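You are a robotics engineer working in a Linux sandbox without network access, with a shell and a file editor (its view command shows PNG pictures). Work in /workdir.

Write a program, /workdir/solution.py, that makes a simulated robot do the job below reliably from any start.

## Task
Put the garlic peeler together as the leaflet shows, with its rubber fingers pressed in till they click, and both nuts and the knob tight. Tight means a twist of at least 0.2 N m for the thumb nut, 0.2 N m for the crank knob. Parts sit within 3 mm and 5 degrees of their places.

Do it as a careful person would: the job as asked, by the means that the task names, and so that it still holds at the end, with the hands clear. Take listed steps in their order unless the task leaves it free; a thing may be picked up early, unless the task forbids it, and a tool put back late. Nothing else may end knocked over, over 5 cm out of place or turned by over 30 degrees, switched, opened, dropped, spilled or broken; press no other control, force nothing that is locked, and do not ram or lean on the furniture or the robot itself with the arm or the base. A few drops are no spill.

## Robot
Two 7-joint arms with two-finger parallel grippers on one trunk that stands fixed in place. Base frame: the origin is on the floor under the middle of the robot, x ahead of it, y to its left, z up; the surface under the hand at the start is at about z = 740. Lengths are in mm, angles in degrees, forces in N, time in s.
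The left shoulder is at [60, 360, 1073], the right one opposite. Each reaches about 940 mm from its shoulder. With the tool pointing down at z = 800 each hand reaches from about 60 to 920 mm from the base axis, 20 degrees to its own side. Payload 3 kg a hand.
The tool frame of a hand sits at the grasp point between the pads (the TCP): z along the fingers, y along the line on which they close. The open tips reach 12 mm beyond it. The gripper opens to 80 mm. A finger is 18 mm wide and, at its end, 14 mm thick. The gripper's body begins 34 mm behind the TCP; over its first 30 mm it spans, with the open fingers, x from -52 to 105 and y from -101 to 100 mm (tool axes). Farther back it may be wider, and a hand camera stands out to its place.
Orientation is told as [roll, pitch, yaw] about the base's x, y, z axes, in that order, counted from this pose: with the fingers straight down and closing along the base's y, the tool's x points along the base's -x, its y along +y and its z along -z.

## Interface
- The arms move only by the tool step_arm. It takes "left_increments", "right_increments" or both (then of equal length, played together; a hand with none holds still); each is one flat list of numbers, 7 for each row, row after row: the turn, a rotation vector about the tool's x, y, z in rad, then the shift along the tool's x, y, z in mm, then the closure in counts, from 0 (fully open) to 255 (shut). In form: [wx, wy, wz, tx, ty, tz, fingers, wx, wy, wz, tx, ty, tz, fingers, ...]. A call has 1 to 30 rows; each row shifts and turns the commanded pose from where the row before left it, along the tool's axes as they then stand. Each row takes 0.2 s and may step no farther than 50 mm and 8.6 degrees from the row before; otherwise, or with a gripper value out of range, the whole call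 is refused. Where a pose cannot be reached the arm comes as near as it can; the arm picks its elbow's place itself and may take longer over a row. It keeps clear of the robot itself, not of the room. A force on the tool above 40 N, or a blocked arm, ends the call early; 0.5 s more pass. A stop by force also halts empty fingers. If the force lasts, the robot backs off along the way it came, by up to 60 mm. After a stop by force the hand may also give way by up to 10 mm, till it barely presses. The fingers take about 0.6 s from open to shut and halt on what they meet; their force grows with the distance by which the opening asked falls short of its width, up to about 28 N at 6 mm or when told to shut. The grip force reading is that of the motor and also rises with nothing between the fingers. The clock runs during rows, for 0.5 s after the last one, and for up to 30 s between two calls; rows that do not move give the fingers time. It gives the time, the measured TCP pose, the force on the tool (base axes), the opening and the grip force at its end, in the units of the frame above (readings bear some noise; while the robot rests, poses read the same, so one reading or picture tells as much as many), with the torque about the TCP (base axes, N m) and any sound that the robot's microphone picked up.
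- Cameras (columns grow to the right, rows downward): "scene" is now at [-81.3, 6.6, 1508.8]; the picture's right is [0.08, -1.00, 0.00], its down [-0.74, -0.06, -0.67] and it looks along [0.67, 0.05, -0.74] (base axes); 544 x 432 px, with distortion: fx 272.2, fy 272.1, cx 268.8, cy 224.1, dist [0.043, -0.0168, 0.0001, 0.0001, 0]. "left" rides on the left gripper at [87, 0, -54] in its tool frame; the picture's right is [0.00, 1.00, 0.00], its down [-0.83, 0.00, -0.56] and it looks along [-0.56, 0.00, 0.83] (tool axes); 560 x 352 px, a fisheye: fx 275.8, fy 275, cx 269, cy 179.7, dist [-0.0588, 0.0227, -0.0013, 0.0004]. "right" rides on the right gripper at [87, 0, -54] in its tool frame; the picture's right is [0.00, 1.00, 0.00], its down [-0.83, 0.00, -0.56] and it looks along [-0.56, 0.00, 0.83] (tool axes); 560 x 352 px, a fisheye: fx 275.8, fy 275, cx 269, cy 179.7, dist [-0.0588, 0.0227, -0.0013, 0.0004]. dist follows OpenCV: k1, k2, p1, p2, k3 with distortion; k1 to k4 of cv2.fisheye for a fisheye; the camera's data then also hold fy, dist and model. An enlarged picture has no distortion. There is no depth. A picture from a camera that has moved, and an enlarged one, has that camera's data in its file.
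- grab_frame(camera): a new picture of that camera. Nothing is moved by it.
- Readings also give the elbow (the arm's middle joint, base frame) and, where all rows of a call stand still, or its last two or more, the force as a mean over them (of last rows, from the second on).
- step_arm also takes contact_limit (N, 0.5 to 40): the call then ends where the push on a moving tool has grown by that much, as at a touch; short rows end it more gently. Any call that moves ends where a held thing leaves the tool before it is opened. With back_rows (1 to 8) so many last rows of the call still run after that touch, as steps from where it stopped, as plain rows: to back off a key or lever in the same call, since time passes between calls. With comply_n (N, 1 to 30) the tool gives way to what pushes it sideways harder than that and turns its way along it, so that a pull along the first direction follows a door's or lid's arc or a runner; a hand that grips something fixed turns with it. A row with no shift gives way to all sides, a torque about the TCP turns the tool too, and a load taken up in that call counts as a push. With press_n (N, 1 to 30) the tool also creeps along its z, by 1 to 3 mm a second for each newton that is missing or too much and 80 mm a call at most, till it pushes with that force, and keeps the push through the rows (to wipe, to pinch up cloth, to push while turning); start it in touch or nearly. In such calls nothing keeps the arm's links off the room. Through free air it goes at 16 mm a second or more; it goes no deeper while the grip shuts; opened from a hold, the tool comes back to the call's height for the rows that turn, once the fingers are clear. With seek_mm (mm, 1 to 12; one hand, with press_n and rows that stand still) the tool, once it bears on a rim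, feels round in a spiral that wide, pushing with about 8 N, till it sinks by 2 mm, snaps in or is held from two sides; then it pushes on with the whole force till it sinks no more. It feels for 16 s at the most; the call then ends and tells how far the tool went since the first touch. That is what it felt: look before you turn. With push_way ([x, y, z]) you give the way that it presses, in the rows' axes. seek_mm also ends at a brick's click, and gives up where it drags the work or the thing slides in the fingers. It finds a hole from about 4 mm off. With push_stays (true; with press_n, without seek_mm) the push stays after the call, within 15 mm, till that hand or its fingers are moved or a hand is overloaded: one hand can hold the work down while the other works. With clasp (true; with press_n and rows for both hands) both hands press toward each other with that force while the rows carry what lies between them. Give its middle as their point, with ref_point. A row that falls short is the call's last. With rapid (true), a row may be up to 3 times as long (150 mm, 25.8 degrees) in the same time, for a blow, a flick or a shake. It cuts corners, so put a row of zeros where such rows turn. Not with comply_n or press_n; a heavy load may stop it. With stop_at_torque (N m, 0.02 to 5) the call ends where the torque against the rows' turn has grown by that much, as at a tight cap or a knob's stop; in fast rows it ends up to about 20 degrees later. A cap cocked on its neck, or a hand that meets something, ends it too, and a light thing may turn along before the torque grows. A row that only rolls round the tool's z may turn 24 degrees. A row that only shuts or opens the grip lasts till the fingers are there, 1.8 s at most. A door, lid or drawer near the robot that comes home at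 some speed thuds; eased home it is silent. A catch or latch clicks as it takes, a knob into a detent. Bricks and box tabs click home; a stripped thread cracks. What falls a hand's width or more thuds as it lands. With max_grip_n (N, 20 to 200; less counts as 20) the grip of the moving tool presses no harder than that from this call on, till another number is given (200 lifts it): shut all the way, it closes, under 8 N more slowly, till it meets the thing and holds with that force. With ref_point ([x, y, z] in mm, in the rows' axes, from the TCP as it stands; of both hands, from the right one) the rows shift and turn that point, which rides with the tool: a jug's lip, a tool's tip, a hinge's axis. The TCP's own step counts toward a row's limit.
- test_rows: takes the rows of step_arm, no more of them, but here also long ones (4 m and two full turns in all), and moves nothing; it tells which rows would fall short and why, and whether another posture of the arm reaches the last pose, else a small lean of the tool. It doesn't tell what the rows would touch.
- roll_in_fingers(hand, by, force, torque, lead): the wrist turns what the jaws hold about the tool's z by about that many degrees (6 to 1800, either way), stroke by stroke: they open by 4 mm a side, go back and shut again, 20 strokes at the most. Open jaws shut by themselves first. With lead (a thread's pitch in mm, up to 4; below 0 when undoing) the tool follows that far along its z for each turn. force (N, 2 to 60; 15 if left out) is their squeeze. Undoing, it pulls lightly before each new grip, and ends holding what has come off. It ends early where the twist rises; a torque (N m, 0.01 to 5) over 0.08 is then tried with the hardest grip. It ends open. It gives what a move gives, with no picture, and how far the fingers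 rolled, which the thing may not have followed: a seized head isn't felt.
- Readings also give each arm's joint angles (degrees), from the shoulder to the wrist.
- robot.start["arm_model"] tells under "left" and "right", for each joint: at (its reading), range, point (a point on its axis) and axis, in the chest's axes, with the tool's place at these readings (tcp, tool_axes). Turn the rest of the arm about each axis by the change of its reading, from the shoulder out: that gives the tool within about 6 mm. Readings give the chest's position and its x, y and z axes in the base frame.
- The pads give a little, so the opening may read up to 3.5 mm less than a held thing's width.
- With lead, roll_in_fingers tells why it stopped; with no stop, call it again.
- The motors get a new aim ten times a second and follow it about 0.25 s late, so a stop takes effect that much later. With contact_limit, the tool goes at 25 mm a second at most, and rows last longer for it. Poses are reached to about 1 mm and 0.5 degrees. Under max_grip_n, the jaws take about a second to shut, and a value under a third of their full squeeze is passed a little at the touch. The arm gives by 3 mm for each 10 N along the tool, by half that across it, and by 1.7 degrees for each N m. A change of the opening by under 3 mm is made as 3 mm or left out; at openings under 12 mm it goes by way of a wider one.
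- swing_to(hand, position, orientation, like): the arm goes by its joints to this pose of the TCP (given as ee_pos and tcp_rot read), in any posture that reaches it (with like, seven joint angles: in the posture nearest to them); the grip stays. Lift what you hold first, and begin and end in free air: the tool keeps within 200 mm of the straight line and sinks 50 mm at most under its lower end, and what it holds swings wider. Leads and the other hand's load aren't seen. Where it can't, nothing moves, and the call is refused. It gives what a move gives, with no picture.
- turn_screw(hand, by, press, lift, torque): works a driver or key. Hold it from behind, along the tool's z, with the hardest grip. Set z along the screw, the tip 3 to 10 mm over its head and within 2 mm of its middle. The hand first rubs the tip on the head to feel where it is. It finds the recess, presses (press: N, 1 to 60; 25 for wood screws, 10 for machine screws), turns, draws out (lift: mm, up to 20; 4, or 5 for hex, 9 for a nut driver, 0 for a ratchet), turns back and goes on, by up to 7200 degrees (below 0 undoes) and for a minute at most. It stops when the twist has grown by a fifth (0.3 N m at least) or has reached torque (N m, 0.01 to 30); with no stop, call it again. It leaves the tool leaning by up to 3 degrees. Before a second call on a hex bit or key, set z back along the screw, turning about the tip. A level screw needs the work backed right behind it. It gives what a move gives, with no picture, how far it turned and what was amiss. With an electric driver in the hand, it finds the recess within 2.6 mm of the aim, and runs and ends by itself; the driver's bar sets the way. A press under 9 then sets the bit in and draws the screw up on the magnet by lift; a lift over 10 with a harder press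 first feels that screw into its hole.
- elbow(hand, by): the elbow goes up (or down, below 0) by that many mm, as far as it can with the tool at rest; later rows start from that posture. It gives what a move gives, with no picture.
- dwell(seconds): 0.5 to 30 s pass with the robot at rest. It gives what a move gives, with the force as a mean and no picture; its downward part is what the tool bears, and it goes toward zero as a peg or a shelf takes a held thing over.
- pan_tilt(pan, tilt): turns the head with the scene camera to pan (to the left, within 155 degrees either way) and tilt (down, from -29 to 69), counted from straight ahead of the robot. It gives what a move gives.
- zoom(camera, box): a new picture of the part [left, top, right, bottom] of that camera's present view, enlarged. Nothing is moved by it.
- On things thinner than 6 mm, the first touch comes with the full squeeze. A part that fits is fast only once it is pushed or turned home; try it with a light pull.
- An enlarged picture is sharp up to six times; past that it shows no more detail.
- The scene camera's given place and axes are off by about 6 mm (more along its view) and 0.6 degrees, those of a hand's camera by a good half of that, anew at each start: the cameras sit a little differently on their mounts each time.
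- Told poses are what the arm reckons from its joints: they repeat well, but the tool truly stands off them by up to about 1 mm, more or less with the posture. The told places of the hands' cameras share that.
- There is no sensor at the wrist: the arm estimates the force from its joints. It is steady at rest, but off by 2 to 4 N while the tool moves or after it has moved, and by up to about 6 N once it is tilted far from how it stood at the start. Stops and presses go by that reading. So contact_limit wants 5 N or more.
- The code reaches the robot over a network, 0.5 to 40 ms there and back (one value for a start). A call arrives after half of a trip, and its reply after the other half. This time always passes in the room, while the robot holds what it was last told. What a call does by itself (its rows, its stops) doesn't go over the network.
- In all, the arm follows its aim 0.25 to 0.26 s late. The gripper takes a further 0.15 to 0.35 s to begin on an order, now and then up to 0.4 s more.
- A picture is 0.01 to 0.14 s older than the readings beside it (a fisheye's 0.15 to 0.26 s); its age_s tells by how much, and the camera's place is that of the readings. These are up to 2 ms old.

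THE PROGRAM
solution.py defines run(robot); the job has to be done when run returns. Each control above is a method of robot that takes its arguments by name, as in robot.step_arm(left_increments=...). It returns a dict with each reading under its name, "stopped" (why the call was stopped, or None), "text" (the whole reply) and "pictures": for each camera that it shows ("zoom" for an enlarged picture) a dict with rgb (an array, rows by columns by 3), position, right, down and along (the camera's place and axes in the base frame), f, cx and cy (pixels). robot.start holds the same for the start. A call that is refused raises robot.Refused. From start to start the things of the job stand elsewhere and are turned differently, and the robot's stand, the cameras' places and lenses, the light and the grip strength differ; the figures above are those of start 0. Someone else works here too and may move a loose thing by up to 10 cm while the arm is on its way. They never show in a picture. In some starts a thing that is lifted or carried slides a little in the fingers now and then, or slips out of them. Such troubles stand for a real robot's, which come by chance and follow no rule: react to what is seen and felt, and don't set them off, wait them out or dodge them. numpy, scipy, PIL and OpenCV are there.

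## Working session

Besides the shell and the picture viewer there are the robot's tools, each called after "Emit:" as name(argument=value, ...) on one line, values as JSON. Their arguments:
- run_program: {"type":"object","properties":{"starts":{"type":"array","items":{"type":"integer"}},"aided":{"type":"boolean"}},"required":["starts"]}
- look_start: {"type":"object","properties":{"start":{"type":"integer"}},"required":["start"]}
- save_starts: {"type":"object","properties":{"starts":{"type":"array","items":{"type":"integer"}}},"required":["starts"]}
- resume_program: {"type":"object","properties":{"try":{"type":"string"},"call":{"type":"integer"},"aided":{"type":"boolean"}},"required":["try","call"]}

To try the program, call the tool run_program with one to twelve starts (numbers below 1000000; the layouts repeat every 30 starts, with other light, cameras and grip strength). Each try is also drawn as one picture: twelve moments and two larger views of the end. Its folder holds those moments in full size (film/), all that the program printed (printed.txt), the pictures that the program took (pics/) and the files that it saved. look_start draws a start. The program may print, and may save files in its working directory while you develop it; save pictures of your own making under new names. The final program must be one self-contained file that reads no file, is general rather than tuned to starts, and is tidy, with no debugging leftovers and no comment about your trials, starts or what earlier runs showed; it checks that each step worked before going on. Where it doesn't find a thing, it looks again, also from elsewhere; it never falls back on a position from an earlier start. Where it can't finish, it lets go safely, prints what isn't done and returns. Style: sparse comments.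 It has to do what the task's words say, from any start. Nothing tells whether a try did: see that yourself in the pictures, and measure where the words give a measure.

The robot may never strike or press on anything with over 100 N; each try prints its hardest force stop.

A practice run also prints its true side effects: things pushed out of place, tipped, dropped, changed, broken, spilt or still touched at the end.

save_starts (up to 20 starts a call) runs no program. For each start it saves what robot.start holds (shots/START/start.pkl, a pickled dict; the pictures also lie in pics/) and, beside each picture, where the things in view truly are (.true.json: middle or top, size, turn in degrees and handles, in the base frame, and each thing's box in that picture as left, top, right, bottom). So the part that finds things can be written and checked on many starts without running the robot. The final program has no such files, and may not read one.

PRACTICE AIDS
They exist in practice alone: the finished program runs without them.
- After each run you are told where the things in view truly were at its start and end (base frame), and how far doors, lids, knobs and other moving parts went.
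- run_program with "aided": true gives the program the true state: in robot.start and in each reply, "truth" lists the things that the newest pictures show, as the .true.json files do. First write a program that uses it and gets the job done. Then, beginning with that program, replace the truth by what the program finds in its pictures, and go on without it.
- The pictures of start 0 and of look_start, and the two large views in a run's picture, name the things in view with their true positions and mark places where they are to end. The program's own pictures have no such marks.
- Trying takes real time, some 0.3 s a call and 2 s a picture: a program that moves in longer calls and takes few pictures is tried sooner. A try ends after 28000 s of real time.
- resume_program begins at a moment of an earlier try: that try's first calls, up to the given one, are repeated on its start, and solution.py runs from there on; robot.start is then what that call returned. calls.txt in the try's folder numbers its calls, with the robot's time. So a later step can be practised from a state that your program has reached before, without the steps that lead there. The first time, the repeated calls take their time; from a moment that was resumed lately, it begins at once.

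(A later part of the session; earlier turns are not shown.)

Emit:
run_program(starts=[20,21,22,23,24,25,26,27,28,29], aided=false)

```text
start 20: the program ran to its end; ended at 1936 s after 784 calls; force stops 0; side effects: none; picture: runs/045_start20/film.png
truly, at the start (base frame, mm): peeler base middle [591.0, 13.0, 798.0], turned -93.0 degrees; skin pan middle [606.0, 282.0, 751.0], turned 106.0 degrees; peeler rotor middle [413.0, 200.0, 757.0], turned -74.0 degrees; drive shaft middle [390.0, -297.0, 790.0], turned -90.0 degrees; peeling drum middle [741.0, -274.0, 776.0], turned -101.0 degrees; bearing bar middle [479.0, -11.0, 757.0], turned -89.0 degrees; brass bush middle [382.0, 313.0, 749.0], turned 127.0 degrees; peeler crank middle [443.0, 404.0, 764.0], turned -117.0 degrees; rubber finger middle [389.0, -53.0, 747.0], turned -51.0 degrees; rubber finger middle [406.0, 54.0, 747.0], turned -152.0 degrees; rubber finger middle [480.0, -304.0, 747.0], turned 148.0 degrees; rubber finger middle [304.0, -190.0, 747.0], turned -156.0 degrees; rubber finger middle [469.0, -342.0, 747.0], turned 44.0 degrees; rubber finger middle [335.0, -44.0, 747.0], turned -114.0 degrees; thumb nut middle [364.0, -108.0, 748.0], turned -45.0 degrees; thumb nut middle [329.0, 19.0, 748.0], turned 65.0 degrees
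truly, at the end (base frame, mm): peeler base middle [590.0, 12.0, 798.0], turned -92.0 degrees; skin pan middle [590.0, 12.0, 766.0], turned 54.0 degrees; peeler rotor middle [590.0, 12.0, 782.0], turned 12.0 degrees; peeling drum middle [589.0, 12.0, 794.0], turned 116.0 degrees; bearing bar middle [590.0, 13.0, 837.0], turned 88.0 degrees; brass bush middle [590.0, 12.0, 841.0], turned 131.0 degrees; peeler crank middle [594.0, 44.0, 874.0], turned 81.0 degrees; rubber finger middle [563.0, 43.0, 787.0], turned 160.0 degrees; rubber finger middle [550.0, 4.0, 787.0], turned -119.0 degrees; rubber finger middle [603.0, 51.0, 787.0], turned -135.0 degrees; thumb nut middle [586.0, -85.0, 850.0], turned -50.0 degrees; thumb nut middle [594.0, 110.0, 850.0], turned 10.0 degrees; crank knob middle [589.0, 12.0, 872.0], turned -143.0 degrees
Trouble: the finger slipped out of the fingers

start 21: the program ran to its end; ended at 2169 s after 910 calls; force stops 0; side effects: none; picture: runs/045_start21/film.png
truly, at the start (base frame, mm): peeler base middle [697.0, 109.0, 798.0], turned 73.0 degrees; skin pan middle [636.0, 356.0, 751.0], turned -83.0 degrees; peeler rotor middle [463.0, 318.0, 757.0], turned -172.0 degrees; drive shaft middle [513.0, -250.0, 790.0], turned -101.0 degrees; peeling drum middle [696.0, -113.0, 776.0], turned -83.0 degrees; bearing bar middle [563.0, 100.0, 757.0], turned -90.0 degrees; brass bush middle [467.0, 194.0, 749.0], turned -1.0 degrees; peeler crank middle [701.0, 541.0, 764.0], turned -171.0 degrees; rubber finger middle [469.0, -174.0, 747.0], turned 47.0 degrees; rubber finger middle [442.0, -282.0, 747.0], turned -36.0 degrees; rubber finger middle [400.0, -193.0, 747.0], turned -62.0 degrees; rubber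 finger middle [517.0, 149.0, 747.0], turned 71.0 degrees; rubber finger middle [558.0, -302.0, 747.0], turned -50.0 degrees; rubber finger middle [534.0, -84.0, 747.0], turned 19.0 degrees; thumb nut middle [478.0, -22.0, 748.0], turned 140.0 degrees; thumb nut middle [462.0, 141.0, 748.0], turned 77.0 degrees
truly, at the end (base frame, mm): peeler base middle [695.0, 108.0, 798.0], turned 73.0 degrees; skin pan middle [695.0, 108.0, 766.0], turned -153.0 degrees; peeler rotor middle [695.0, 108.0, 783.0], turned -3.0 degrees; drive shaft middle [694.0, 108.0, 830.0], turned 119.0 degrees; peeling drum middle [695.0, 108.0, 794.0], turned -43.0 degrees; bearing bar middle [695.0, 108.0, 837.0], turned -107.0 degrees; brass bush middle [694.0, 108.0, 841.0], turned -17.0 degrees; peeler crank middle [706.0, 137.0, 874.0], turned 66.0 degrees; rubber finger middle [714.0, 71.0, 787.0], turned -152.0 degrees; rubber finger middle [676.0, 144.0, 787.0], turned -97.0 degrees; rubber finger middle [654.0, 110.0, 787.0], turned 29.0 degrees; rubber finger middle [717.0, 142.0, 787.0], turned 133.0 degrees; rubber finger middle [673.0, 73.0, 787.0], turned 92.0 degrees; rubber finger middle [736.0, 106.0, 787.0], turned -151.0 degrees; thumb nut middle [724.0, 202.0, 850.0], turned -170.0 degrees; thumb nut middle [666.0, 14.0, 850.0], turned 53.0 degrees
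Trouble: the finger slipped out of the fingers
Trouble: the bar slipped out of the fingers

start 22: the program ran to its end; ended at 2003 s after 840 calls; force stops 0; side effects: none; picture: runs/045_start22/film.png
truly, at the start (base frame, mm): peeler base middle [602.0, 44.0, 798.0], turned -75.0 degrees; skin pan middle [613.0, 280.0, 751.0], turned 87.0 degrees; peeler rotor middle [411.0, 283.0, 757.0], turned 2.0 degrees; drive shaft middle [394.0, -298.0, 790.0], turned -95.0 degrees; peeling drum middle [575.0, -194.0, 776.0], turned 118.0 degrees; bearing bar middle [447.0, 52.0, 757.0], turned -86.0 degrees; brass bush middle [568.0, 426.0, 749.0], turned 43.0 degrees; peeler crank middle [393.0, 431.0, 764.0], turned -139.0 degrees; rubber finger middle [323.0, -38.0, 747.0], turned -178.0 degrees; rubber finger middle [450.0, -275.0, 747.0], turned -66.0 degrees; rubber finger middle [365.0, -36.0, 747.0], turned -112.0 degrees; rubber finger middle [302.0, -190.0, 747.0], turned -74.0 degrees; rubber finger middle [383.0, 90.0, 747.0], turned 49.0 degrees; rubber finger middle [320.0, 140.0, 747.0], turned -11.0 degrees; thumb nut middle [380.0, -96.0, 748.0], turned 53.0 degrees; thumb nut middle [318.0, 52.0, 748.0], turned -120.0 degrees
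truly, at the end (base frame, mm): peeler base middle [601.0, 43.0, 798.0], turned -76.0 degrees; skin pan middle [601.0, 43.0, 766.0], turned 81.0 degrees; peeler rotor middle [601.0, 43.0, 782.0], turned -27.0 degrees; peeling drum middle [602.0, 43.0, 794.0], turned 92.0 degrees; bearing bar middle [602.0, 43.0, 837.0], turned -76.0 degrees; brass bush middle [602.0, 43.0, 841.0], turned -3.0 degrees; peeler crank middle [607.0, 11.0, 874.0], turned -81.0 degrees; rubber finger middle [635.0, 66.0, 787.0], turned 63.0 degrees; rubber finger middle [564.0, 62.0, 787.0], turned -68.0 degrees; rubber finger middle [603.0, 3.0, 787.0], turned 51.0 degrees; rubber finger middle [637.0, 25.0, 787.0], turned -55.0 degrees; rubber finger middle [599.0, 84.0, 787.0], turned -132.0 degrees; thumb nut middle [577.0, 138.0, 850.0], turned 24.0 degrees; thumb nut middle [625.0, -52.0, 850.0], turned 176.0 degrees; crank knob middle [602.0, 43.0, 872.0], turned 78.0 degrees
Trouble: the finger does not go in

start 23: the program ran to its end; ended at 2359 s after 967 calls; force stops 1, the hardest at 40 N; side effects: none; picture: runs/045_start23/film.png
truly, at the start (base frame, mm): peeler base middle [546.0, 219.0, 798.0], turned 102.0 degrees; skin pan middle [554.0, 540.0, 751.0], turned 80.0 degrees; peeler rotor middle [350.0, 397.0, 757.0], turned 92.0 degrees; drive shaft middle [331.0, -132.0, 790.0], turned -83.0 degrees; peeling drum middle [521.0, -30.0, 776.0], turned -87.0 degrees; bearing bar middle [413.0, 200.0, 757.0], turned -90.0 degrees; brass bush middle [353.0, 269.0, 749.0], turned -159.0 degrees; peeler crank middle [409.0, 568.0, 764.0], turned 96.0 degrees; rubber finger middle [359.0, 129.0, 747.0], turned -56.0 degrees; rubber finger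 middle [249.0, 88.0, 747.0], turned -27.0 degrees; rubber finger middle [421.0, -48.0, 747.0], turned -103.0 degrees; rubber finger middle [363.0, 206.0, 747.0], turned -149.0 degrees; rubber finger middle [309.0, 31.0, 747.0], turned 84.0 degrees; rubber finger middle [434.0, -153.0, 747.0], turned 173.0 degrees; thumb nut middle [298.0, 272.0, 748.0], turned -80.0 degrees; thumb nut middle [298.0, 198.0, 748.0], turned -11.0 degrees
truly, at the end (base frame, mm): peeler base middle [545.0, 219.0, 798.0], turned 102.0 degrees; skin pan middle [546.0, 219.0, 766.0], turned -3.0 degrees; peeler rotor middle [545.0, 220.0, 782.0], turned 25.0 degrees; drive shaft middle [545.0, 220.0, 830.0], turned -32.0 degrees; peeling drum middle [546.0, 219.0, 794.0], turned -86.0 degrees; bearing bar middle [545.0, 219.0, 837.0], turned -78.0 degrees; brass bush middle [545.0, 220.0, 841.0], turned 119.0 degrees; peeler crank middle [548.0, 187.0, 874.0], turned -85.0 degrees; rubber finger middle [582.0, 237.0, 787.0], turned 52.0 degrees; rubber finger middle [542.0, 179.0, 787.0], turned 142.0 degrees; rubber finger middle [511.0, 243.0, 787.0], turned -77.0 degrees; rubber finger middle [579.0, 196.0, 787.0], turned -60.0 degrees; rubber finger middle [508.0, 202.0, 787.0], turned 67.0 degrees; rubber finger middle [548.0, 261.0, 787.0], turned -76.0 degrees; thumb nut middle [566.0, 124.0, 850.0], turned -172.0 degrees; thumb nut middle [525.0, 315.0, 850.0], turned -97.0 degrees
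Trouble: the bush slipped out of the fingers

start 24: the program ran to its end; ended at 997 s after 599 calls; force stops 0; side effects: none; picture: runs/045_start24/film.png
truly, at the start (base frame, mm): peeler base middle [736.0, 180.0, 798.0], turned -90.0 degrees; skin pan middle [742.0, 473.0, 751.0], turned -59.0 degrees; peeler rotor middle [524.0, 363.0, 757.0], turned -85.0 degrees; drive shaft middle [558.0, -146.0, 790.0], turned -90.0 degrees; peeling drum middle [867.0, -108.0, 776.0], turned 152.0 degrees; bearing bar middle [628.0, 147.0, 757.0], turned -94.0 degrees; brass bush middle [515.0, 243.0, 749.0], turned 171.0 degrees; peeler crank middle [559.0, 514.0, 764.0], turned 133.0 degrees; rubber finger middle [469.0, 152.0, 747.0], turned 2.0 degrees; rubber finger middle [462.0, -141.0, 747.0], turned 73.0 degrees; rubber finger middle [535.0, 47.0, 747.0], turned -173.0 degrees; rubber finger middle [550.0, -203.0, 747.0], turned 22.0 degrees; rubber finger middle [458.0, -59.0, 747.0], turned 73.0 degrees; rubber finger middle [564.0, 105.0, 747.0], turned 56.0 degrees; thumb nut middle [567.0, 174.0, 748.0], turned 4.0 degrees; thumb nut middle [470.0, 229.0, 748.0], turned -93.0 degrees
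truly, at the end (base frame, mm): peeler base middle [736.0, 180.0, 798.0], turned -90.0 degrees; skin pan middle [736.0, 180.0, 766.0], turned -70.0 degrees; peeler rotor middle [736.0, 179.0, 782.0], turned -89.0 degrees; drive shaft middle [736.0, 179.0, 830.0], turned -31.0 degrees; peeling drum middle [736.0, 180.0, 794.0], turned -171.0 degrees; bearing bar middle [628.0, 147.0, 757.0], turned -94.0 degrees; brass bush middle [515.0, 243.0, 749.0], turned 171.0 degrees; peeler crank middle [559.0, 514.0, 764.0], turned 133.0 degrees; rubber finger middle [772.0, 159.0, 787.0], turned -57.0 degrees; rubber finger middle [701.0, 159.0, 787.0], turned -136.0 degrees; rubber finger middle [735.0, 220.0, 787.0], turned -44.0 degrees; rubber finger middle [700.0, 200.0, 787.0], turned 10.0 degrees; rubber finger middle [771.0, 200.0, 787.0], turned -117.0 degrees; rubber finger middle [736.0, 138.0, 787.0], turned -58.0 degrees; thumb nut middle [567.0, 174.0, 748.0], turned 4.0 degrees; thumb nut middle [470.0, 229.0, 748.0], turned -93.0 degrees
Trouble: the left arm falls short
Trouble: cannot reach the bar
Trouble: cannot reach the bar
Trouble: cannot reach the bar
Trouble: cannot reach the bar
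Trouble: cannot reach the bar
Trouble: cannot reach the bar
Trouble: cannot reach the bar
Trouble: cannot reach the bar
Trouble: cannot reach the bar
Trouble: cannot reach the bar
Trouble: cannot reach the bar
Trouble: cannot reach the bar
Not done: bar, nut, nut, bush, crank, knob

start 25: the program ran to its end; ended at 2247 s after 964 calls; force stops 0; side effects: none; picture: runs/045_start25/film.png
truly, at the start (base frame, mm): peeler base middle [578.0, 86.0, 798.0], turned -88.0 degrees; skin pan middle [611.0, 345.0, 751.0], turned -62.0 degrees; peeler rotor middle [386.0, 346.0, 757.0], turned -3.0 degrees; drive shaft middle [390.0, -197.0, 790.0], turned -90.0 degrees; peeling drum middle [650.0, -212.0, 776.0], turned -61.0 degrees; bearing bar middle [447.0, 120.0, 757.0], turned -101.0 degrees; brass bush middle [338.0, 180.0, 749.0], turned 127.0 degrees; peeler crank middle [554.0, 555.0, 764.0], turned -11.0 degrees; rubber finger middle [366.0, -268.0, 747.0], turned 77.0 degrees; rubber finger middle [464.0, -180.0, 747.0], turned -135.0 degrees; rubber finger middle [473.0, -42.0, 747.0], turned 171.0 degrees; rubber finger middle [433.0, -289.0, 747.0], turned -79.0 degrees; rubber finger middle [463.0, -130.0, 747.0], turned 18.0 degrees; rubber finger middle [322.0, -233.0, 747.0], turned -108.0 degrees; thumb nut middle [314.0, -58.0, 748.0], turned -77.0 degrees; thumb nut middle [356.0, 14.0, 748.0], turned -149.0 degrees
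truly, at the end (base frame, mm): peeler base middle [577.0, 86.0, 798.0], turned -88.0 degrees; skin pan middle [577.0, 85.0, 766.0], turned -103.0 degrees; peeler rotor middle [577.0, 85.0, 782.0], turned -159.0 degrees; peeling drum middle [578.0, 85.0, 794.0], turned 26.0 degrees; bearing bar middle [577.0, 85.0, 837.0], turned -88.0 degrees; brass bush middle [577.0, 86.0, 841.0], turned 124.0 degrees; peeler crank middle [578.0, 119.0, 874.0], turned 88.0 degrees; rubber finger middle [539.0, 71.0, 787.0], turned -14.0 degrees; rubber finger middle [570.0, 45.0, 787.0], turned 110.0 degrees; rubber finger middle [545.0, 112.0, 787.0], turned 173.0 degrees; rubber finger middle [584.0, 126.0, 787.0], turned 95.0 degrees; thumb nut middle [580.0, -12.0, 850.0], turned -153.0 degrees; thumb nut middle [574.0, 184.0, 850.0], turned 133.0 degrees; crank knob middle [577.0, 87.0, 872.0], turned -113.0 degrees
Trouble: the finger does not go in
Trouble: the finger does not go in

start 26: the program ran to its end; ended at 2563 s after 1248 calls; force stops 0; side effects: peeler finger on the floor; picture: runs/045_start26/film.png
truly, at the start (base frame, mm): peeler base middle [761.0, 76.0, 798.0], turned -86.0 degrees; skin pan middle [823.0, 413.0, 751.0], turned 5.0 degrees; peeler rotor middle [580.0, 233.0, 757.0], turned -96.0 degrees; drive shaft middle [540.0, -247.0, 790.0], turned -90.0 degrees; peeling drum middle [843.0, -246.0, 776.0], turned -150.0 degrees; bearing bar middle [633.0, 28.0, 757.0], turned -95.0 degrees; brass bush middle [543.0, 81.0, 749.0], turned -91.0 degrees; peeler crank middle [598.0, 417.0, 764.0], turned 53.0 degrees; rubber finger middle [470.0, 60.0, 747.0], turned -78.0 degrees; rubber finger middle [485.0, -88.0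, 747.0], turned 26.0 degrees; rubber finger middle [470.0, -296.0, 747.0], turned 120.0 degrees; rubber finger middle [626.0, -267.0, 747.0], turned -116.0 degrees; rubber finger middle [482.0, -156.0, 747.0], turned 60.0 degrees; rubber finger middle [594.0, -230.0, 747.0], turned -101.0 degrees; thumb nut middle [498.0, 117.0, 748.0], turned -93.0 degrees; thumb nut middle [549.0, -343.0, 748.0], turned -145.0 degrees
truly, at the end (base frame, mm): peeler base middle [761.0, 76.0, 798.0], turned -86.0 degrees; skin pan middle [761.0, 76.0, 766.0], turned -26.0 degrees; peeler rotor middle [761.0, 76.0, 782.0], turned -87.0 degrees; drive shaft middle [540.0, -247.0, 790.0], turned -90.0 degrees; peeling drum middle [843.0, -246.0, 776.0], turned -150.0 degrees; bearing bar middle [633.0, 28.0, 757.0], turned -95.0 degrees; brass bush middle [543.0, 81.0, 749.0], turned -91.0 degrees; peeler crank middle [598.0, 417.0, 764.0], turned 53.0 degrees; rubber finger middle [-180.0, -543.0, 7.0], turned 136.0 degrees; rubber finger middle [797.0, 58.0, 787.0], turned -58.0 degrees; rubber finger middle [763.0, 35.0, 787.0], turned -131.0 degrees; rubber finger middle [795.0, 99.0, 787.0], turned -127.0 degrees; rubber finger middle [727.0, 54.0, 787.0], turned 125.0 degrees; rubber finger middle [759.0, 117.0, 787.0], turned -9.0 degrees; thumb nut middle [498.0, 117.0, 748.0], turned -93.0 degrees; thumb nut middle [549.0, -343.0, 748.0], turned -145.0 degrees
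Trouble: the pan slipped out of the fingers
Trouble: the finger slipped out of the fingers
Trouble: the finger is not where it was
Trouble: the finger slipped out of the fingers
Trouble: the finger slipped out of the fingers
Trouble: the finger slipped out of the fingers
Trouble: the finger has turned in the fingers
Trouble: the other hand missed the finger
Trouble: the finger slipped out of the fingers
Trouble: cannot find a finger
Trouble: cannot find a finger
Trouble: cannot find a finger
Trouble: cannot find a finger
Trouble: cannot find a finger
Trouble: cannot find a finger
Trouble: cannot find a finger
Trouble: cannot find a finger
Trouble: cannot find a finger
Trouble: cannot find a finger
Trouble: cannot find a finger
Trouble: cannot find a finger
Not done: finger, shaft, drum, bar, nut, nut, bush, crank, knob

start 27: the program ran to its end; ended at 307 s after 183 calls; force stops 0; side effects: none; picture: runs/045_start27/film.png
truly, at the start (base frame, mm): peeler base middle [762.0, 39.0, 798.0], turned -89.0 degrees; skin pan middle [759.0, 338.0, 751.0], turned 95.0 degrees; peeler rotor middle [540.0, 310.0, 757.0], turned 51.0 degrees; drive shaft middle [551.0, -254.0, 790.0], turned -92.0 degrees; peeling drum middle [700.0, -168.0, 776.0], turned -96.0 degrees; bearing bar middle [604.0, 60.0, 757.0], turned -83.0 degrees; brass bush middle [488.0, 68.0, 749.0], turned 68.0 degrees; peeler crank middle [621.0, 476.0, 764.0], turned -117.0 degrees; rubber finger middle [609.0, -322.0, 747.0], turned -56.0 degrees; rubber finger middle [443.0, -196.0, 747.0], turned -6.0 degrees; rubber finger middle [520.0, -324.0, 747.0], turned -8.0 degrees; rubber finger middle [655.0, 9.0, 747.0], turned -131.0 degrees; rubber finger middle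 [486.0, -273.0, 747.0], turned 82.0 degrees; rubber finger middle [498.0, -166.0, 747.0], turned 61.0 degrees; thumb nut middle [491.0, -56.0, 748.0], turned -155.0 degrees; thumb nut middle [513.0, 121.0, 748.0], turned -119.0 degrees
truly, at the end (base frame, mm): peeler base middle [762.0, 39.0, 798.0], turned -89.0 degrees; skin pan middle [762.0, 39.0, 766.0], turned 37.0 degrees; peeler rotor middle [762.0, 39.0, 782.0], turned 31.0 degrees; drive shaft middle [551.0, -254.0, 790.0], turned -92.0 degrees; peeling drum middle [700.0, -168.0, 776.0], turned -96.0 degrees; bearing bar middle [604.0, 60.0, 757.0], turned -83.0 degrees; brass bush middle [488.0, 68.0, 749.0], turned 68.0 degrees; peeler crank middle [621.0, 476.0, 764.0], turned -117.0 degrees; rubber finger middle [609.0, -322.0, 747.0], turned -56.0 degrees; rubber finger middle [443.0, -196.0, 747.0], turned -6.0 degrees; rubber finger middle [520.0, -324.0, 747.0], turned -8.0 degrees; rubber finger middle [655.0, 9.0, 747.0], turned -131.0 degrees; rubber finger middle [486.0, -273.0, 747.0], turned 82.0 degrees; rubber finger middle [498.0, -166.0, 747.0], turned 61.0 degrees; thumb nut middle [491.0, -56.0, 748.0], turned -155.0 degrees; thumb nut middle [513.0, 121.0, 748.0], turned -119.0 degrees
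Trouble: there is no spot for the finger
Trouble: there is no spot for the finger
Trouble: there is no spot for the finger
Trouble: there is no spot for the finger
Trouble: there is no spot for the finger
Trouble: there is no spot for the finger
Trouble: there is no spot for the finger
Trouble: there is no spot for the finger
Trouble: there is no spot for the finger
Trouble: there is no spot for the finger
Trouble: there is no spot for the finger
Trouble: there is no spot for the finger
Not done: finger, finger, finger, finger, finger, finger, shaft, drum, bar, nut, nut, bush, crank, knob

start 28: the program ran to its end; ended at 1069 s after 538 calls; force stops 0; side effects: none; picture: runs/045_start28/film.png
truly, at the start (base frame, mm): peeler base middle [542.0, 64.0, 798.0], turned 81.0 degrees; skin pan middle [531.0, 328.0, 751.0], turned 34.0 degrees; peeler rotor middle [341.0, 286.0, 757.0], turned -89.0 degrees; drive shaft middle [340.0, -247.0, 790.0], turned -90.0 degrees; peeling drum middle [562.0, -271.0, 776.0], turned 91.0 degrees; bearing bar middle [391.0, 38.0, 757.0], turned -90.0 degrees; brass bush middle [335.0, 186.0, 749.0], turned -88.0 degrees; peeler crank middle [340.0, 407.0, 764.0], turned 34.0 degrees; rubber finger middle [287.0, -240.0, 747.0], turned -103.0 degrees; rubber finger middle [247.0, -143.0, 747.0], turned 21.0 degrees; rubber finger middle [299.0, -56.0, 747.0], turned -57.0 degrees; rubber finger middle [387.0, -312.0, 747.0], turned -161.0 degrees; rubber finger middle [258.0, -2.0, 747.0], turned -41.0 degrees; rubber finger middle [334.0, 5.0, 747.0], turned -51.0 degrees; thumb nut middle [501.0, -102.0, 748.0], turned 10.0 degrees; thumb nut middle [322.0, 64.0, 748.0], turned 103.0 degrees
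truly, at the end (base frame, mm): peeler base middle [542.0, 64.0, 798.0], turned 81.0 degrees; skin pan middle [542.0, 64.0, 766.0], turned -34.0 degrees; peeler rotor middle [542.0, 64.0, 782.0], turned -93.0 degrees; drive shaft middle [450.0, -90.0, 784.0], turned -60.0 degrees; peeling drum middle [562.0, -271.0, 776.0], turned 91.0 degrees; bearing bar middle [391.0, 38.0, 757.0], turned -90.0 degrees; brass bush middle [335.0, 186.0, 749.0], turned -88.0 degrees; peeler crank middle [340.0, 407.0, 764.0], turned 34.0 degrees; rubber finger middle [289.0, -237.0, 747.0], turned -30.0 degrees; rubber finger middle [540.0, 23.0, 787.0], turned 140.0 degrees; rubber finger middle [578.0, 83.0, 787.0], turned 59.0 degrees; rubber finger middle [507.0, 87.0, 787.0], turned -157.0 degrees; rubber finger middle [544.0, 105.0, 787.0], turned 120.0 degrees; rubber finger middle [576.0, 42.0, 787.0], turned 118.0 degrees; thumb nut middle [501.0, -102.0, 748.0], turned 10.0 degrees; thumb nut middle [322.0, 64.0, 748.0], turned 103.0 degrees
Trouble: the finger could not be gripped
Trouble: cannot reach the finger
Trouble: cannot reach the finger
Trouble: cannot reach the finger
Trouble: cannot reach the finger
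Trouble: cannot reach the finger
Trouble: cannot reach the finger
Trouble: cannot reach the finger
Trouble: cannot reach the finger
Trouble: cannot reach the finger
Trouble: cannot reach the finger
Trouble: cannot reach the finger
Not done: finger, shaft, drum, bar, nut, nut, bush, crank, knob

start 29: the program ran to its end; ended at 1941 s after 830 calls; force stops 0; side effects: none; picture: runs/045_start29/film.png
truly, at the start (base frame, mm): peeler base middle [768.0, 125.0, 798.0], turned -89.0 degrees; skin pan middle [758.0, 379.0, 751.0], turned 160.0 degrees; peeler rotor middle [555.0, 400.0, 757.0], turned -177.0 degrees; drive shaft middle [527.0, -178.0, 790.0], turned -94.0 degrees; peeling drum middle [769.0, -178.0, 776.0], turned 21.0 degrees; bearing bar middle [631.0, 137.0, 757.0], turned -93.0 degrees; brass bush middle [465.0, 245.0, 749.0], turned -38.0 degrees; peeler crank middle [659.0, 525.0, 764.0], turned -10.0 degrees; rubber finger middle [735.0, -41.0, 747.0], turned 179.0 degrees; rubber finger middle [610.0, -208.0, 747.0], turned -105.0 degrees; rubber finger middle [627.0, -96.0, 747.0], turned 77.0 degrees; rubber finger middle [445.0, -120.0, 747.0], turned -25.0 degrees; rubber finger middle [505.0, 181.0, 747.0], turned 133.0 degrees; rubber finger middle [572.0, 192.0, 747.0], turned 89.0 degrees; thumb nut middle [547.0, 41.0, 748.0], turned -71.0 degrees; thumb nut middle [494.0, 18.0, 748.0], turned 65.0 degrees
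truly, at the end (base frame, mm): peeler base middle [767.0, 125.0, 798.0], turned -89.0 degrees; skin pan middle [767.0, 125.0, 766.0], turned 117.0 degrees; peeler rotor middle [767.0, 126.0, 782.0], turned 75.0 degrees; drive shaft middle [767.0, 125.0, 830.0], turned -103.0 degrees; peeling drum middle [767.0, 124.0, 794.0], turned 97.0 degrees; bearing bar middle [767.0, 125.0, 837.0], turned -89.0 degrees; brass bush middle [767.0, 125.0, 841.0], turned -38.0 degrees; peeler crank middle [764.0, 92.0, 874.0], turned -96.0 degrees; rubber finger middle [778.0, 165.0, 787.0], turned -146.0 degrees; rubber finger middle [738.0, 155.0, 787.0], turned 174.0 degrees; rubber finger middle [728.0, 115.0, 787.0], turned 64.0 degrees; rubber finger middle [796.0, 97.0, 787.0], turned 170.0 degrees; rubber finger middle [757.0, 86.0, 787.0], turned -135.0 degrees; rubber finger middle [807.0, 136.0, 787.0], turned 155.0 degrees; thumb nut middle [766.0, 223.0, 850.0], turned -19.0 degrees; thumb nut middle [769.0, 27.0, 850.0], turned 42.0 degrees
Trouble: the finger slipped out of the fingers
```

```bash
cd /workdir; wc -l src/*.py; cat src/e_plan.py
```

```text
  309 src/a_shapes.py
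  224 src/b_vision.py
  188 src/c_survey.py
  338 src/d_arm.py
  158 src/e_plan.py
  362 src/f_job.py
  417 src/g_steps.py
 1996 total


# ---------------------------------------------------------------- choosing grips

Grip = namedtuple('Grip', 'tool width cost')
Plan = namedtuple('Plan', 'arm grip pose goal cost')
PLAY = 10.0
AWAY = shift()


def pinches(x, z, width, yaws=(0,), pitches=(0, 15, -12, 30), frame=np.eye(4), cost=0.0):
    rise = {p: 12 * np.cos(np.radians(p)) + 9 * np.sin(np.radians(abs(p))) - 12 for p in pitches}
    return [Grip(frame @ shift(x, 0, z + rise[p]) @ facing(yaw, p), width, cost + abs(p) / 25)
            for yaw in yaws for p in pitches]


def finger_pinches():
    """Across a lying finger or by its ends, also askew."""
    grips = []
    for skew in (0, 15, -15, 30, -30):
        width = 15 / np.cos(np.radians(skew)) + 18 * np.tan(np.radians(abs(skew)))
        for x in {0: (0, 7, -7, 13), 15: (0, 4, -4), 30: (0,)}[abs(skew)]:
            grips += pinches(x, 6.1, width, (skew, skew + 180), (0, 15, -12, 30, 42), LYING,
                             abs(skew) / 12 + abs(x) / 20)
    for skew in (0, 9, -9, 18, -18, 27, -27):
        for aside in (0, 3, -3) if abs(skew) < 20 else (0,):
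            grips += pinches(aside, 6.1, 40, (0, 180), (0, 15, -12, 30), LYING @ turn('z', 90 + skew),
                             0.3 + abs(skew) / 10 + abs(aside) / 5)
    return grips


GRIPS = {
    'pan': [Grip(shift(0, 75.6 * s, 20.5) @ facing(0, 0, -17 * s), 1.5, 0) for s in (1, -1)],
    'rotor': pinches(0, 26, 28, range(0, 60, 10)),
    'finger': pinches(-9, 6.1, 14, pitches=(0,), frame=LYING),
    'shaft': pinches(0, 59, 14, (0, 15, 30, 45), (0, 15, -12)),
    'drum': [Grip(shift(0, 67.1 * s, 71.5) @ facing(0, 44), 4.7, 0) for s in (1, -1)],
    'bar': [grip for x in (0, 20, -20, 40, -40) for grip in pinches(x, 13, 38, cost=abs(x) / 50)],
    'nut': pinches(0, 15.5, 27, pitches=(0,)),
    'bush': pinches(0, 24, 28),
    'crank': pinches(3, 13.7, 25.2, pitches=(0, -12)),
    'knob': pinches(0, 15.5, 27, pitches=(0,)),
}
# further grips that serve only to bring a part to a better place
SHIFTING_GRIPS = {
    'finger': finger_pinches(),
    'bar': [grip for x in (0, 70, 100) for grip in pinches(x, 13, 38, (0, 180), (0, 15, -12, 30, 42), cost=x / 30)],
    'nut': pinches(0, 14, 28, (0, 15, 30, 45), (0, 15, -12, 30, 42), cost=0.2),
    'bush': pinches(0, 20, 28, pitches=(42,)),
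    'crank': pinches(20, 13.7, 24, (0,), (0, -12)) + pinches(3, 13.7, 25.2, (0, 180), (15, 30))
             + pinches(HANDLE, 40, 22, range(0, 360, 30), cost=1.5),
    'knob': pinches(0, 15, 28, (0, 15, 30, 45), (0, 15, -12, 30, 42), cost=0.2),
}
RAIL_GRIPS = pinches(RAIL, 14, 44, (0, 180)) + [
    grip for y in (18, -18) for grip in pinches(0, 14, 10, (90, 270), frame=shift(RAIL, y), cost=1)]
# lying parts that are passed to the other hand, and its grip from their top
FROM_THE_TOP = {kind: Grip(shift(z=z) @ turn('x', 180), 14, 0) for kind, z in (('finger', 35), ('shaft', 62))}
SYMMETRY = {'pan': 15, 'rotor': 60, 'finger': 15, 'shaft': 60, 'drum': 15, 'bar': 180, 'nut': 60,
            'bush': 15, 'crank': 360, 'knob': 60, 'rails': 180}


def tumbled_pinches(thing, pitches, yaws=(0,)):
    """Across a toppled part, with the hand's back toward the part's top."""
    _, point, width = TUMBLES[thing.kind]
    x, y, z = apply(thing.pose, point)
    heading = bearing(thing.pose[:, 2 if lean(thing.pose) < 165 else 0])
    frame = flat(x, y, max(z, thing.bounds[0, 2] + 14.5, TABLE + 13.5), heading)
    return pinches(0, 0, width, yaws, pitches, inv(thing.pose) @ frame)


def any_grip(thing):
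    if toppled(thing):
        return tumbled_pinches(thing, (0, 15, -12, 30), (0, 180))
    # taken by its end, the bar would sag and drag its rails along
    return GRIPS[thing.kind] + ([] if thing.riders else SHIFTING_GRIPS.get(thing.kind, []))


def turned(T, step):
    return [T @ turn('z', a) for a in range(0, 360, step)]


def alike(thing, T):
    """The poses in which the thing looks and stands as it does in T."""
    return turned(T, SYMMETRY[thing.kind]) if abs(T[2, 2]) > 0.96 or lean(T) < 45 else [T]


def suppose(poses, question, *arguments):
    """The answer to a question if things had other poses."""
    actual = {thing: thing.pose for thing in poses}
    for thing, pose in poses.items():
        thing.pose = pose
    answer = question(*arguments)
    for thing, pose in actual.items():
        thing.pose = pose
    return answer


def effort(arm, tool, opening, thing, rise):
    """The cost of coming straight down to a pose, to take the thing or with the thing in hand."""
    gap = 30.0
    for z in (0, 12, 28, 50, 80, 120):
        gap = min(gap, arm.cell.clearance(shift(z=z) @ tool, opening, [thing]))
        if gap < 1:
            return np.inf
    return max(arm.strain(tool), arm.strain(shift(z=rise) @ tool)) + 3 / gap


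def easiest(arm, poses, grip, thing, rise=100, bound=np.inf):
    best = (bound, None)
    for strain, T in sorted(((arm.strain(T @ grip.tool), T) for T in poses), key=lambda pair: pair[0]):
        if strain + 0.1 >= best[0]:
            break
        best = min(best, (effort(arm, T @ grip.tool, grip.width + PLAY, thing, rise), T), key=lambda pair: pair[0])
    return best


def choose(arms, thing, goals, grips, rise=100):
    """The best arm and grip for bringing a thing to one of the goals, or just for lifting it."""
    best = Plan(None, None, None, None, np.inf)
    poses = alike(thing, thing.pose)
    for grip in sorted(grips, key=lambda grip: grip.cost):
        for arm in arms:
            bound = best.cost - grip.cost - 0.1
            if bound < 0.15:
                return best
            pick, pose = easiest(arm, poses, grip, thing, bound=bound)
            if pose is None:
                continue
            place, goal = easiest(arm, goals, grip, thing, rise, bound + 0.1 - pick) if goals else (0.1, pose)
            if goal is not None:
                best = Plan(arm, grip, pose, goal, pick + place + grip.cost)
    return best if best.arm else None


def viewpoint(arm, tool, subject, shape, T):
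    """A clear pose, turned like the tool if that can be, from which the camera sees the shape well and steeply."""
    centre, points = apply(T, shape.centre), apply(T, shape.points[::3])
    least = max(135, 2.3 * shape.radius)
    best = (np.inf, None)
    for yaw, extra, slant, aside in product((0, 45, -45, 90, -90, 180), (0, 35, 75, 130), (0, 12, 24),
                                            (0, 20, -20, 32, -32)):
        cost = extra / 250 + slant / 80 + abs(aside) / 120 + np.sqrt(abs(yaw) / 30)
        if cost >= best[0]:
            continue
        distance = least + extra
        angle = min(np.degrees(np.arctan(shape.radius / distance)) + 6 + slant, 45)
        ray = (turn('x', aside) @ turn('y', -angle))[:3, 2]
        U = turn('z', yaw) @ tool
        U = shift(*(centre - apply(U, arm.eye[:3, 3] + distance * ray))) @ U
        if arm.room(U) > 12:
            cost += arm.strain(U) / 3
            if cost < best[0]:
                view = arm.preview(U, subject)
                cost += 2 * (1 - view.unhidden(points, view.project(points)).mean())
                best = min(best, (cost, U), key=lambda pair: pair[0])
    if best[1] is None:
        raise Trouble(f'there is no place from which to look at the {subject.kind}')
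    return best[1]
```

```bash
cd /workdir; cat src/f_job.py
```

```text
# ---------------------------------------------------------------- finding, taking and putting down

COUNTS = {'finger': 6, 'nut': 2}
THREADED = ('nut', 'knob')
FOUND = 0.45
ADRIFT = (9, 9, 9, 1, 1, 3)


class Workbench(Cell):
    def first(self, kind):
        if not self.all(kind):
            raise Trouble(f'cannot find the {kind}')
        return self.all(kind)[0]

    def loose(self, kinds=GRIPS):
        return [thing for thing in self.things if thing.kind in kinds and not thing.fitted]

    def missing(self):
        return [kind for kind in PATCHES for _ in range(COUNTS.get(kind, 1) - len(self.all(kind)))]

    def scene_views(self):
        for arm in self.arms:
            arm.park()
        self.call('pan_tilt', pan=3, tilt=50)
        self.call('dwell', seconds=0.5)
        whole = View(self.robot.grab_frame(camera='scene')['pictures']['scene'], self.scene)
        views = []
        for xs in ((190, 560), (540, 980)):
            for ys in ((-660, -180), (-200, 280), (260, 740)):
                uv = whole.project([(x, y, z) for x in xs for y in ys for z in (TABLE, TABLE + 60)])
                low, high = np.maximum(uv.min(0) - 2, 0), np.minimum(uv.max(0) + 2, whole.rgb.shape[1::-1])
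                views.append(View(self.zoom(self.scene, low, high), self.scene))
        return views

    def take_stock(self, views, keep=()):
        """Renews what is known of the loose things."""
        self.top = Chart(views)
        self.things = [thing for thing in self.things if thing.fitted or thing in keep]
        if not self.all('leaflet'):
            self.things += filter(None, [self.top.leaflet()])
        self.add_missing(self.top)
        moved = 'bar' in self.strayed and self.top.find('rails', self.things, ())
        for rails in self.all('rails') if moved else ():
            rails.pose = moved.pose

    def add_missing(self, chart):
        chart.fallen = self.strayed.intersection(BULKY, self.missing())
        for thing in self.things:
            chart.account(thing)
        for kind in self.missing():
            alone = kind not in ('shaft', 'rails') or kind in self.strayed
            thing = alone and chart.find(kind, self.things, self.doubts[kind])
            if thing:
                if kind in self.strayed and thing.radius < 50:
                    self.perch(thing, chart.clearest(thing.place).pose[:3, 3])
                self.things.append(thing)
                self.add_belongings(thing, self.strayed)

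    def perch(self, thing, eye):
        """Raises a small part along the line of sight onto what would otherwise hide it."""
        centre = apply(thing.pose, thing.shape.centre)
        ray = (eye - centre) / (eye - centre)[2]
        below = [other for other in self.things if other.kind in ('base', 'pan', 'rotor', 'bar', 'block')]
        for lift in (*range(104, 98, -1), *range(36, 4, -1)):
            foot = centre + lift * ray - (centre[2] - TABLE + 1) * UP
            searched = any(norm(centre + lift * ray - point) < 15 for point in self.doubts[thing.kind])
            if not searched and any(other.distance(foot[None])[0] < 0.5 for other in below):
                thing.pose = shift(*lift * ray) @ thing.pose
                return

    def add_belongings(self, thing, but=()):
        thing.riders = [part for part in belongings(thing) if not self.all(part.kind) and part.kind not in but]
        self.things += thing.riders

    def look_around(self):
        """Searches from above and behind, with the hands' cameras, for what the head's camera has not found."""
        for arm in self.arms:
            for x, y in ((740, 110), (720, 420), (500, 480), (500, 150)):
                tool = shift(x, y * arm.sign, 980) @ facing(-168 * arm.sign)
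                if self.missing() and arm.strain(tool) < 2 and arm.room(tool) > 25:
                    arm.travel(tool)
                    self.add_missing(Chart([arm.look(apply(tool @ arm.eye, [(0, 0, 300)]), 400, None)[0]]))
            arm.park()
        if self.all('block') and not self.all('shaft'):
            self.add_belongings(self.first('block'))

    def get_bearings(self):
        """Finds everything, and the errors in the three cameras' mounts."""
        views = self.scene_views()
        self.take_stock(views)
        marks = sorted([self.first('rotor'), self.first('block')], key=lambda thing: -thing.place[1])
        marks.append(self.first('base'))
        seen = [(self.top.clearest(thing.place), thing.shape, thing.pose) for thing in marks]
        for arm, thing in zip(self.arms, marks):
            self.calibrate_hand(arm, thing)
            if arm.sign * marks[2].place[1] >= 0:
                self.measure(arm, marks[2], facing(0))
            arm.park()
        misfit, _ = calibrate(self.scene, seen, [thing.pose for thing in marks])
        if misfit > 4:
            raise Trouble('the cameras disagree')
        self.take_stock(views)
        self.first('base').move(resting('base', *marks[2].place[:2], bearing(marks[2].pose[:, 0])))
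        self.look_around()

    def calibrate_hand(self, arm, thing):
        sightings = []
        azimuth = arm.coordinates(thing.pose @ facing(0))[1]
        for yaw, pitch in ((60, 0), (0, 25), (-30, 0), (-120, 0)):
            tools = []
            for a, p in product((0, 20, -20), (0, -15, 15, -35)):
                tool = facing(azimuth + (yaw + a) * arm.sign, pitch + p)
                tool = shift(*(thing.place - apply(tool @ arm.eye, (0, 0, 140 + 1.3 * thing.shape.radius)))) @ tool
                if arm.room(tool) > 25:
                    tools.append((arm.strain(tool) + abs(a) / 50 + abs(p) / 40, tool))
            cost, tool = min(tools, key=lambda pair: pair[0], default=(np.inf, None))
            if cost < np.inf:
                arm.travel(tool)
                span = 18 if sightings else 40
                view, _ = arm.look(apply(thing.pose, thing.shape.points), span, thing)
                guesses = [shift(*depth * view.pose[:3, 2]) @ thing.pose for depth in (0, 7, -7, 14, -14)]
                T, share = best_of((locate(view, thing.shape, T, span, 6, ADRIFT) for T in guesses), 0.9)
                if share < FOUND:
                    raise Lost(thing, 'is not where it was')
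                thing.move(resting(thing.kind, *T[:2, 3], bearing(T[:, 0])))
                sightings.append((view, thing.shape, T))
        for _ in range(3 if len(sightings) >= 3 else 0):
            misfit, T = calibrate(arm.camera, sightings)
            if misfit < 0.3:
                return thing.move(T)
            sightings = [(view, shape, locate(view, shape, T, 5, 0, ADRIFT)[0]) for view, shape, _ in sightings]
        if len(sightings) < 3 or misfit > 0.8:
            raise Trouble(f'the {arm.side} camera could not be checked')
        thing.move(T)

    def spot(self, arm, thing, span, sweep, shape=None, offset=np.eye(4), earlier=None):
        """Looks at a thing, or at a mark on it, from where the hand is; an earlier view adds the height."""
        shape = shape or thing.shape
        T = thing.pose @ offset
        stray = thing.kind in self.strayed and thing in self.loose()
        doubt = stray and not thing.seen
        view, _ = arm.look(apply(T, shape.points), span + (shape.radius / 2 + 15 if doubt else 4), thing)
        lying = 45 < lean(T) < 165
        twist = 3.0 if shape.period or lying else 0.01
        frame = shift(*apply(T, shape.centre))
        tries = [T, nudge(frame, (0, 0, 0, 0, 0, 180)) @ T] if lying and not thing.seen else [T]
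        tries += [T @ SAGGING] if thing.kind == 'crank' and T[2, 3] > TABLE + 100 else []
        slack = (6, 6, 1, 0.01, 0.01, twist)
        U, share = best_of(locate(view, shape, U, span, sweep * (twist > 1), slack) for U in tries)
        if shape is not thing.shape and share < 0.65:
            U, share = best_of([(U, share)] + [locate(view, shape, shift(x, y) @ T, 2, 0, slack)
                                               for x, y in product((0, 4, -4), repeat=2)])
        if doubt and share < 0.78:
            U, share = best_of([(U, share), self.examine(view, thing)])
        if share < (0.3 if stray and not doubt else FOUND):
            self.doubts[thing.kind].append(apply(T, shape.centre))
            raise Lost(thing, 'is not where it was')
        if earlier and norm(apply(U, shape.centre)[:2] - frame[:2, 3]) < (6 if stray else 2.5):
            tilt = 2.0 if stray else 0.01
            U, _ = refine([earlier, view], shape, U, frame, (6, 6, 3, tilt, tilt, twist), 3 if stray else 1.5)
        if thing.fitted or thing.kind == 'base':
            U[2, 3] = T[2, 3]
        thing.move(U @ inv(offset))
        thing.seen = True
        return view

    def examine(self, view, thing):
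        """Fits a part that may have fallen: whichever way up, on the table or on top of something."""
        kind = thing.kind
        stances = [np.eye(4)] + TUMBLES[kind][0] if kind in TUMBLES else [thing.pose]
        stances += [turn('y', a) for a in (9, 17, 25) if kind in BULKY]
        anchor = TUMBLES[kind][1] if kind == 'crank' else thing.shape.centre
        seen_at = apply(thing.pose, anchor)
        ray = self.head - seen_at
        fits, expected = [], max(0, thing.bounds[0, 2] - TABLE)
        for height in [expected] + [z for z in range(0, 50 if kind in BULKY else 25, 12) if abs(z - expected) > 5]:
            for T in stances:
                T = shift(z=height) @ set_down(thing, T)
                point, shape, level = apply(T, anchor), shape_of(kind, T), abs(T[2, 2]) > 0.99
                T = shift(*(seen_at + ray / ray[2] * (point[2] - seen_at[2]) - point)) @ T
                sweep = min(shape.period / 2, 14 if kind == 'bar' else 180) if level else 180
                tilt = 0.01 if level and not height else 3
                T, _ = locate(view, shape, T, 22, sweep, (6, 6, 3, tilt, tilt, 3), shift(*apply(T, anchor)))
                T, share = refine([view], shape, T, T @ shift(*shape.centre),
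                                  (2, 2, 2, tilt, tilt, 12 if shape.period == 60 else tilt), 1.2)
                lift = apply(T, thing.cloud)[:, 2].min() - TABLE
                fits.append((T, share - max(abs(lift - expected) / 300, (-5 - lift) / 15)))
            if best_of(fits)[1] > 0.65:
                break
        return best_of(fits)

    def measure(self, arm, thing, tool, mark=None, offset=np.eye(4)):
        """Goes and looks, with the hand turned like the tool."""
        shape = SHAPES[mark or thing.kind]
        arm.travel(viewpoint(arm, tool, thing, shape, thing.pose @ offset))
        sweep = 30 if shape.period == 60 or thing.kind == 'finger' else 14
        return self.spot(arm, thing, max(12, shape.radius / 4), sweep, shape, offset)

    def take(self, thing, planner):
        """Lifts a thing as the planner says, once it and its close neighbours have been seen from near by."""
        arm, grip, pose, _, _ = required(planner(self.arms), thing)
        arm.other.park()
        arm.open(grip.width + PLAY, wait=False)
        hand = apply(pose @ grip.tool, np.vstack(jaws(grip.width + PLAY) + [PALM]))
        for other in self.things:
            known = other is thing or other.seen or other.kind in ('rails', 'leaflet')
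            if not known and other.distance(hand).min() < 6:
                self.measure(arm, other, pose @ grip.tool)
        view = self.measure(arm, thing, pose @ grip.tool)
        plan = planner([arm])
        if not plan:
            return None
        grip, thing.pose = plan.grip, plan.pose
        arm.open(grip.width + PLAY, wait=False)
        rise = max(36, thing.bounds[1, 2] + 25 - (thing.pose @ grip.tool)[2, 3])
        arm.travel(shift(z=rise) @ thing.pose @ grip.tool)
        self.spot(arm, thing, 5, 5, earlier=view)
        self.grasp(arm, thing, grip, rise - 10)
        self.lift(arm)
        return plan

    def grasp(self, arm, thing, grip, rise):
        tool = thing.pose @ grip.tool
        up = thing.pose[:3, 2] / thing.pose[2, 2] if thing.kind in BULKY else UP
        arm.glide(shift(*rise * up) @ tool)
        arm.trim(shift(*rise * up) @ tool)
        reached = arm.slide((tool[2, 3] - arm.pose[2, 3]) * up, 5, contact_limit=9)
        if reached or arm.pose[2, 3] - tool[2, 3] < 2.5:
            arm.shut()
        squared = thing.kind == 'finger' and grip.width < 30
        if abs(arm.width - (14 if squared else grip.width)) > 5:
            arm.shunned.append((tool, 5, 7))
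            self.let_go(arm, grip.width + PLAY)
            raise Lost(thing, 'could not be gripped')
        for other in self.things:
            other.riders = [rider for rider in other.riders if rider is not thing]
        for rider in thing.riders:
            rider.fitted = True
        if squared:
            skew = wrap(bearing(arm.pose[:, 1]) + 90 - bearing(thing.pose[:, 2]), 180)
            thing.pose = nudge(shift(*arm.pose[:3, 3]), (0, 0, 0, 0, 0, skew)) @ thing.pose
        arm.load, arm.hold = thing, inv(arm.pose) @ thing.pose
        thing.origin, thing.riders = thing.pose, []

    def lift(self, arm):
        arm.slide((0, 0, 25), 6, 0)
        arm.slide((0, 0, 15), 10, 3)

    def check_hold(self, arm):
        """Sees how the part sits in the fingers."""
        thing = arm.load
        view, tool = arm.look(apply(arm.pose @ arm.hold, thing.shape.points), 10, thing)
        twist = 3.0 if thing.shape.period or thing.kind == 'finger' else 1.0
        held = tool @ arm.hold
        spins = thing.kind in THREADED or thing.kind == 'shaft' and lean(thing.origin) > 45 and lean(arm.hold) > 150
        T, share = locate(view, thing.shape, held, 3, 30 if spins else 3, (3, 2, 0.3, 1, 2, twist), tool)
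        held = held @ turn('z', bearing((inv(held) @ T)[:, 0])) if spins else held
        sure = 0.8 if thing.kind == 'finger' else 0.55
        for drop in (0, 8, 16, 24):
            if share < sure or not drop and norm(apply(T - held, thing.shape.centre)) > 2.5:
                U, better = locate(view, thing.shape, shift(z=-drop) @ held, 6, 18, (4, 4, 1, 1, 1, 6),
                                   tool @ turn('x', 90))
                if better > share + 0.12:
                    T, share = U, better
        slide = inv(T) @ held
        if share >= FOUND:
            arm.hold = inv(tool) @ T
        if share < FOUND or norm(apply(slide - np.eye(4), inv(arm.hold)[:3, 3])) > 7 or angle_between(T, held) > 12:
            raise Trouble(f'the {thing.kind} has slid in the hand')

    def lower(self, arm, goal, contact):
        """Lowers the load until it is in its place or bears on something."""
        tool = goal @ inv(arm.hold)
        arm.glide(shift(z=contact + 3.5) @ tool, 8)
        arm.trim(shift(z=contact + 3.5) @ tool, arm.hold[:3, 3])
        arm.sink(goal[2, 3] - 1.5)

    def let_go(self, arm, opening):
        arm.open(opening)
        arm.slide((0, 0, 20), 7, 0)
        arm.slide((0, 0, 25), rest=3)

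    def put_down(self, arm, goal):
        thing = arm.load
        arm.travel(shift(z=40) @ goal @ inv(arm.hold))
        self.lower(arm, goal, 30)
        self.let_go(arm, arm.girth + PLAY)
        thing.pose, thing.seen = shift(z=goal[2, 3] - thing.place[2]) @ thing.pose, False

    def put_anywhere(self, arm, stance):
        """Lets the load go just over a free spot, turned like the stance; it may fall over there."""
        thing = arm.load
        palm = apply(set_down(thing, stance) @ inv(arm.hold), PALM)
        for T in self.free_spots(thing, stance, 45):
            T = shift(z=max(3, TABLE + 3 - palm[:, 2].min())) @ T
            if effort(arm, T @ inv(arm.hold), arm.girth + PLAY, thing, 100) < 2.5:
                self.put_down(arm, T)
                return self.strayed.add(thing.kind)
        self.put_down(arm, thing.origin)

    def put_back(self, arm):
        """Puts the load down where it came from, or else on a free spot."""
        thing = arm.load
        _, goal = easiest(arm, alike(thing, thing.origin), Grip(inv(arm.hold), arm.girth, 0), thing)
        if goal is not None:
            self.put_down(arm, goal)
        else:
            self.put_anywhere(arm, turn('y', 35) if thing.kind in FROM_THE_TOP else facing(0) @ arm.hold)

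    def free_spots(self, thing, stance, step):
        """Poses on the bare table, the roomiest and handiest first."""
        spots = []
        for yaw in range(0, 360, step):
            T = set_down(thing, turn('z', yaw) @ stance)
            area = apply(T, thing.cloud[::2])
            for x in range(300, 721, 30):
                for y in range(-420, 421, 30):
                    gap = self.gap(area + (x, y, 0), [thing])
                    if gap > 10 and self.top.on_table(ring(thing.radius + 30, TABLE, x, y)):
                        cost = np.hypot(x - 480, y) / 400 + norm(thing.place[:2] - (x, y)) / 800 - gap / 40
                        spots.append((cost + 0.25 * self.luck.random(), shift(x, y) @ T))
        return [T for _, T in sorted(spots, key=lambda spot: spot[0])]

    def set_aside(self, thing, usable):
        """Moves a thing to a free spot at which it is usable."""
        arms = [arm for arm in self.arms if choose([arm], thing, None, any_grip(thing))]
        if not arms:
            return self.make_room(thing)
        stance = thing.pose if toppled(thing) else np.eye(4) if thing.kind != 'finger' else inv(LYING)
        for T in self.free_spots(thing, stance, 45 if len(alike(thing, stance)) < 3 else 360)[:200]:
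            def planner(arms):
                return choose(arms, thing, alike(thing, T), any_grip(thing))

            then = suppose({thing: T}, usable)
            if then and then.cost < (4.5 if toppled(thing) else 2) and planner(arms):
                plan = self.take(thing, planner)
                return plan and self.put_down(plan.arm, plan.goal @ plan.grip.tool @ plan.arm.hold)
        raise Stuck(f'there is no spot for the {thing.kind}')

    def grippable(self, thing):
        return choose(self.arms, thing, None, any_grip(thing))

    def make_room(self, thing):
        """Moves a neighbour that keeps the hands from a thing."""
        neighbours = sorted(self.loose(), key=lambda other: other.distance(thing.place[None])[0])[1:6]
        for other in sorted(neighbours, key=lambda other: other.kind == 'shaft'):
            if suppose({other: AWAY}, self.grippable, thing) and self.grippable(other):
                return self.set_aside(other, lambda: self.grippable(thing) and self.grippable(other))
        raise Stuck(f'cannot reach the {thing.kind}')


def cheapest(things, planner):
    plans = [(planner(thing), thing) for thing in things]
    return min((pair for pair in plans if pair[0]), key=lambda pair: pair[0].cost, default=(None, None))[1]


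def required(plan, thing):
    if not plan:
        raise Stuck(f'cannot reach the {thing.kind}')
    return plan
```

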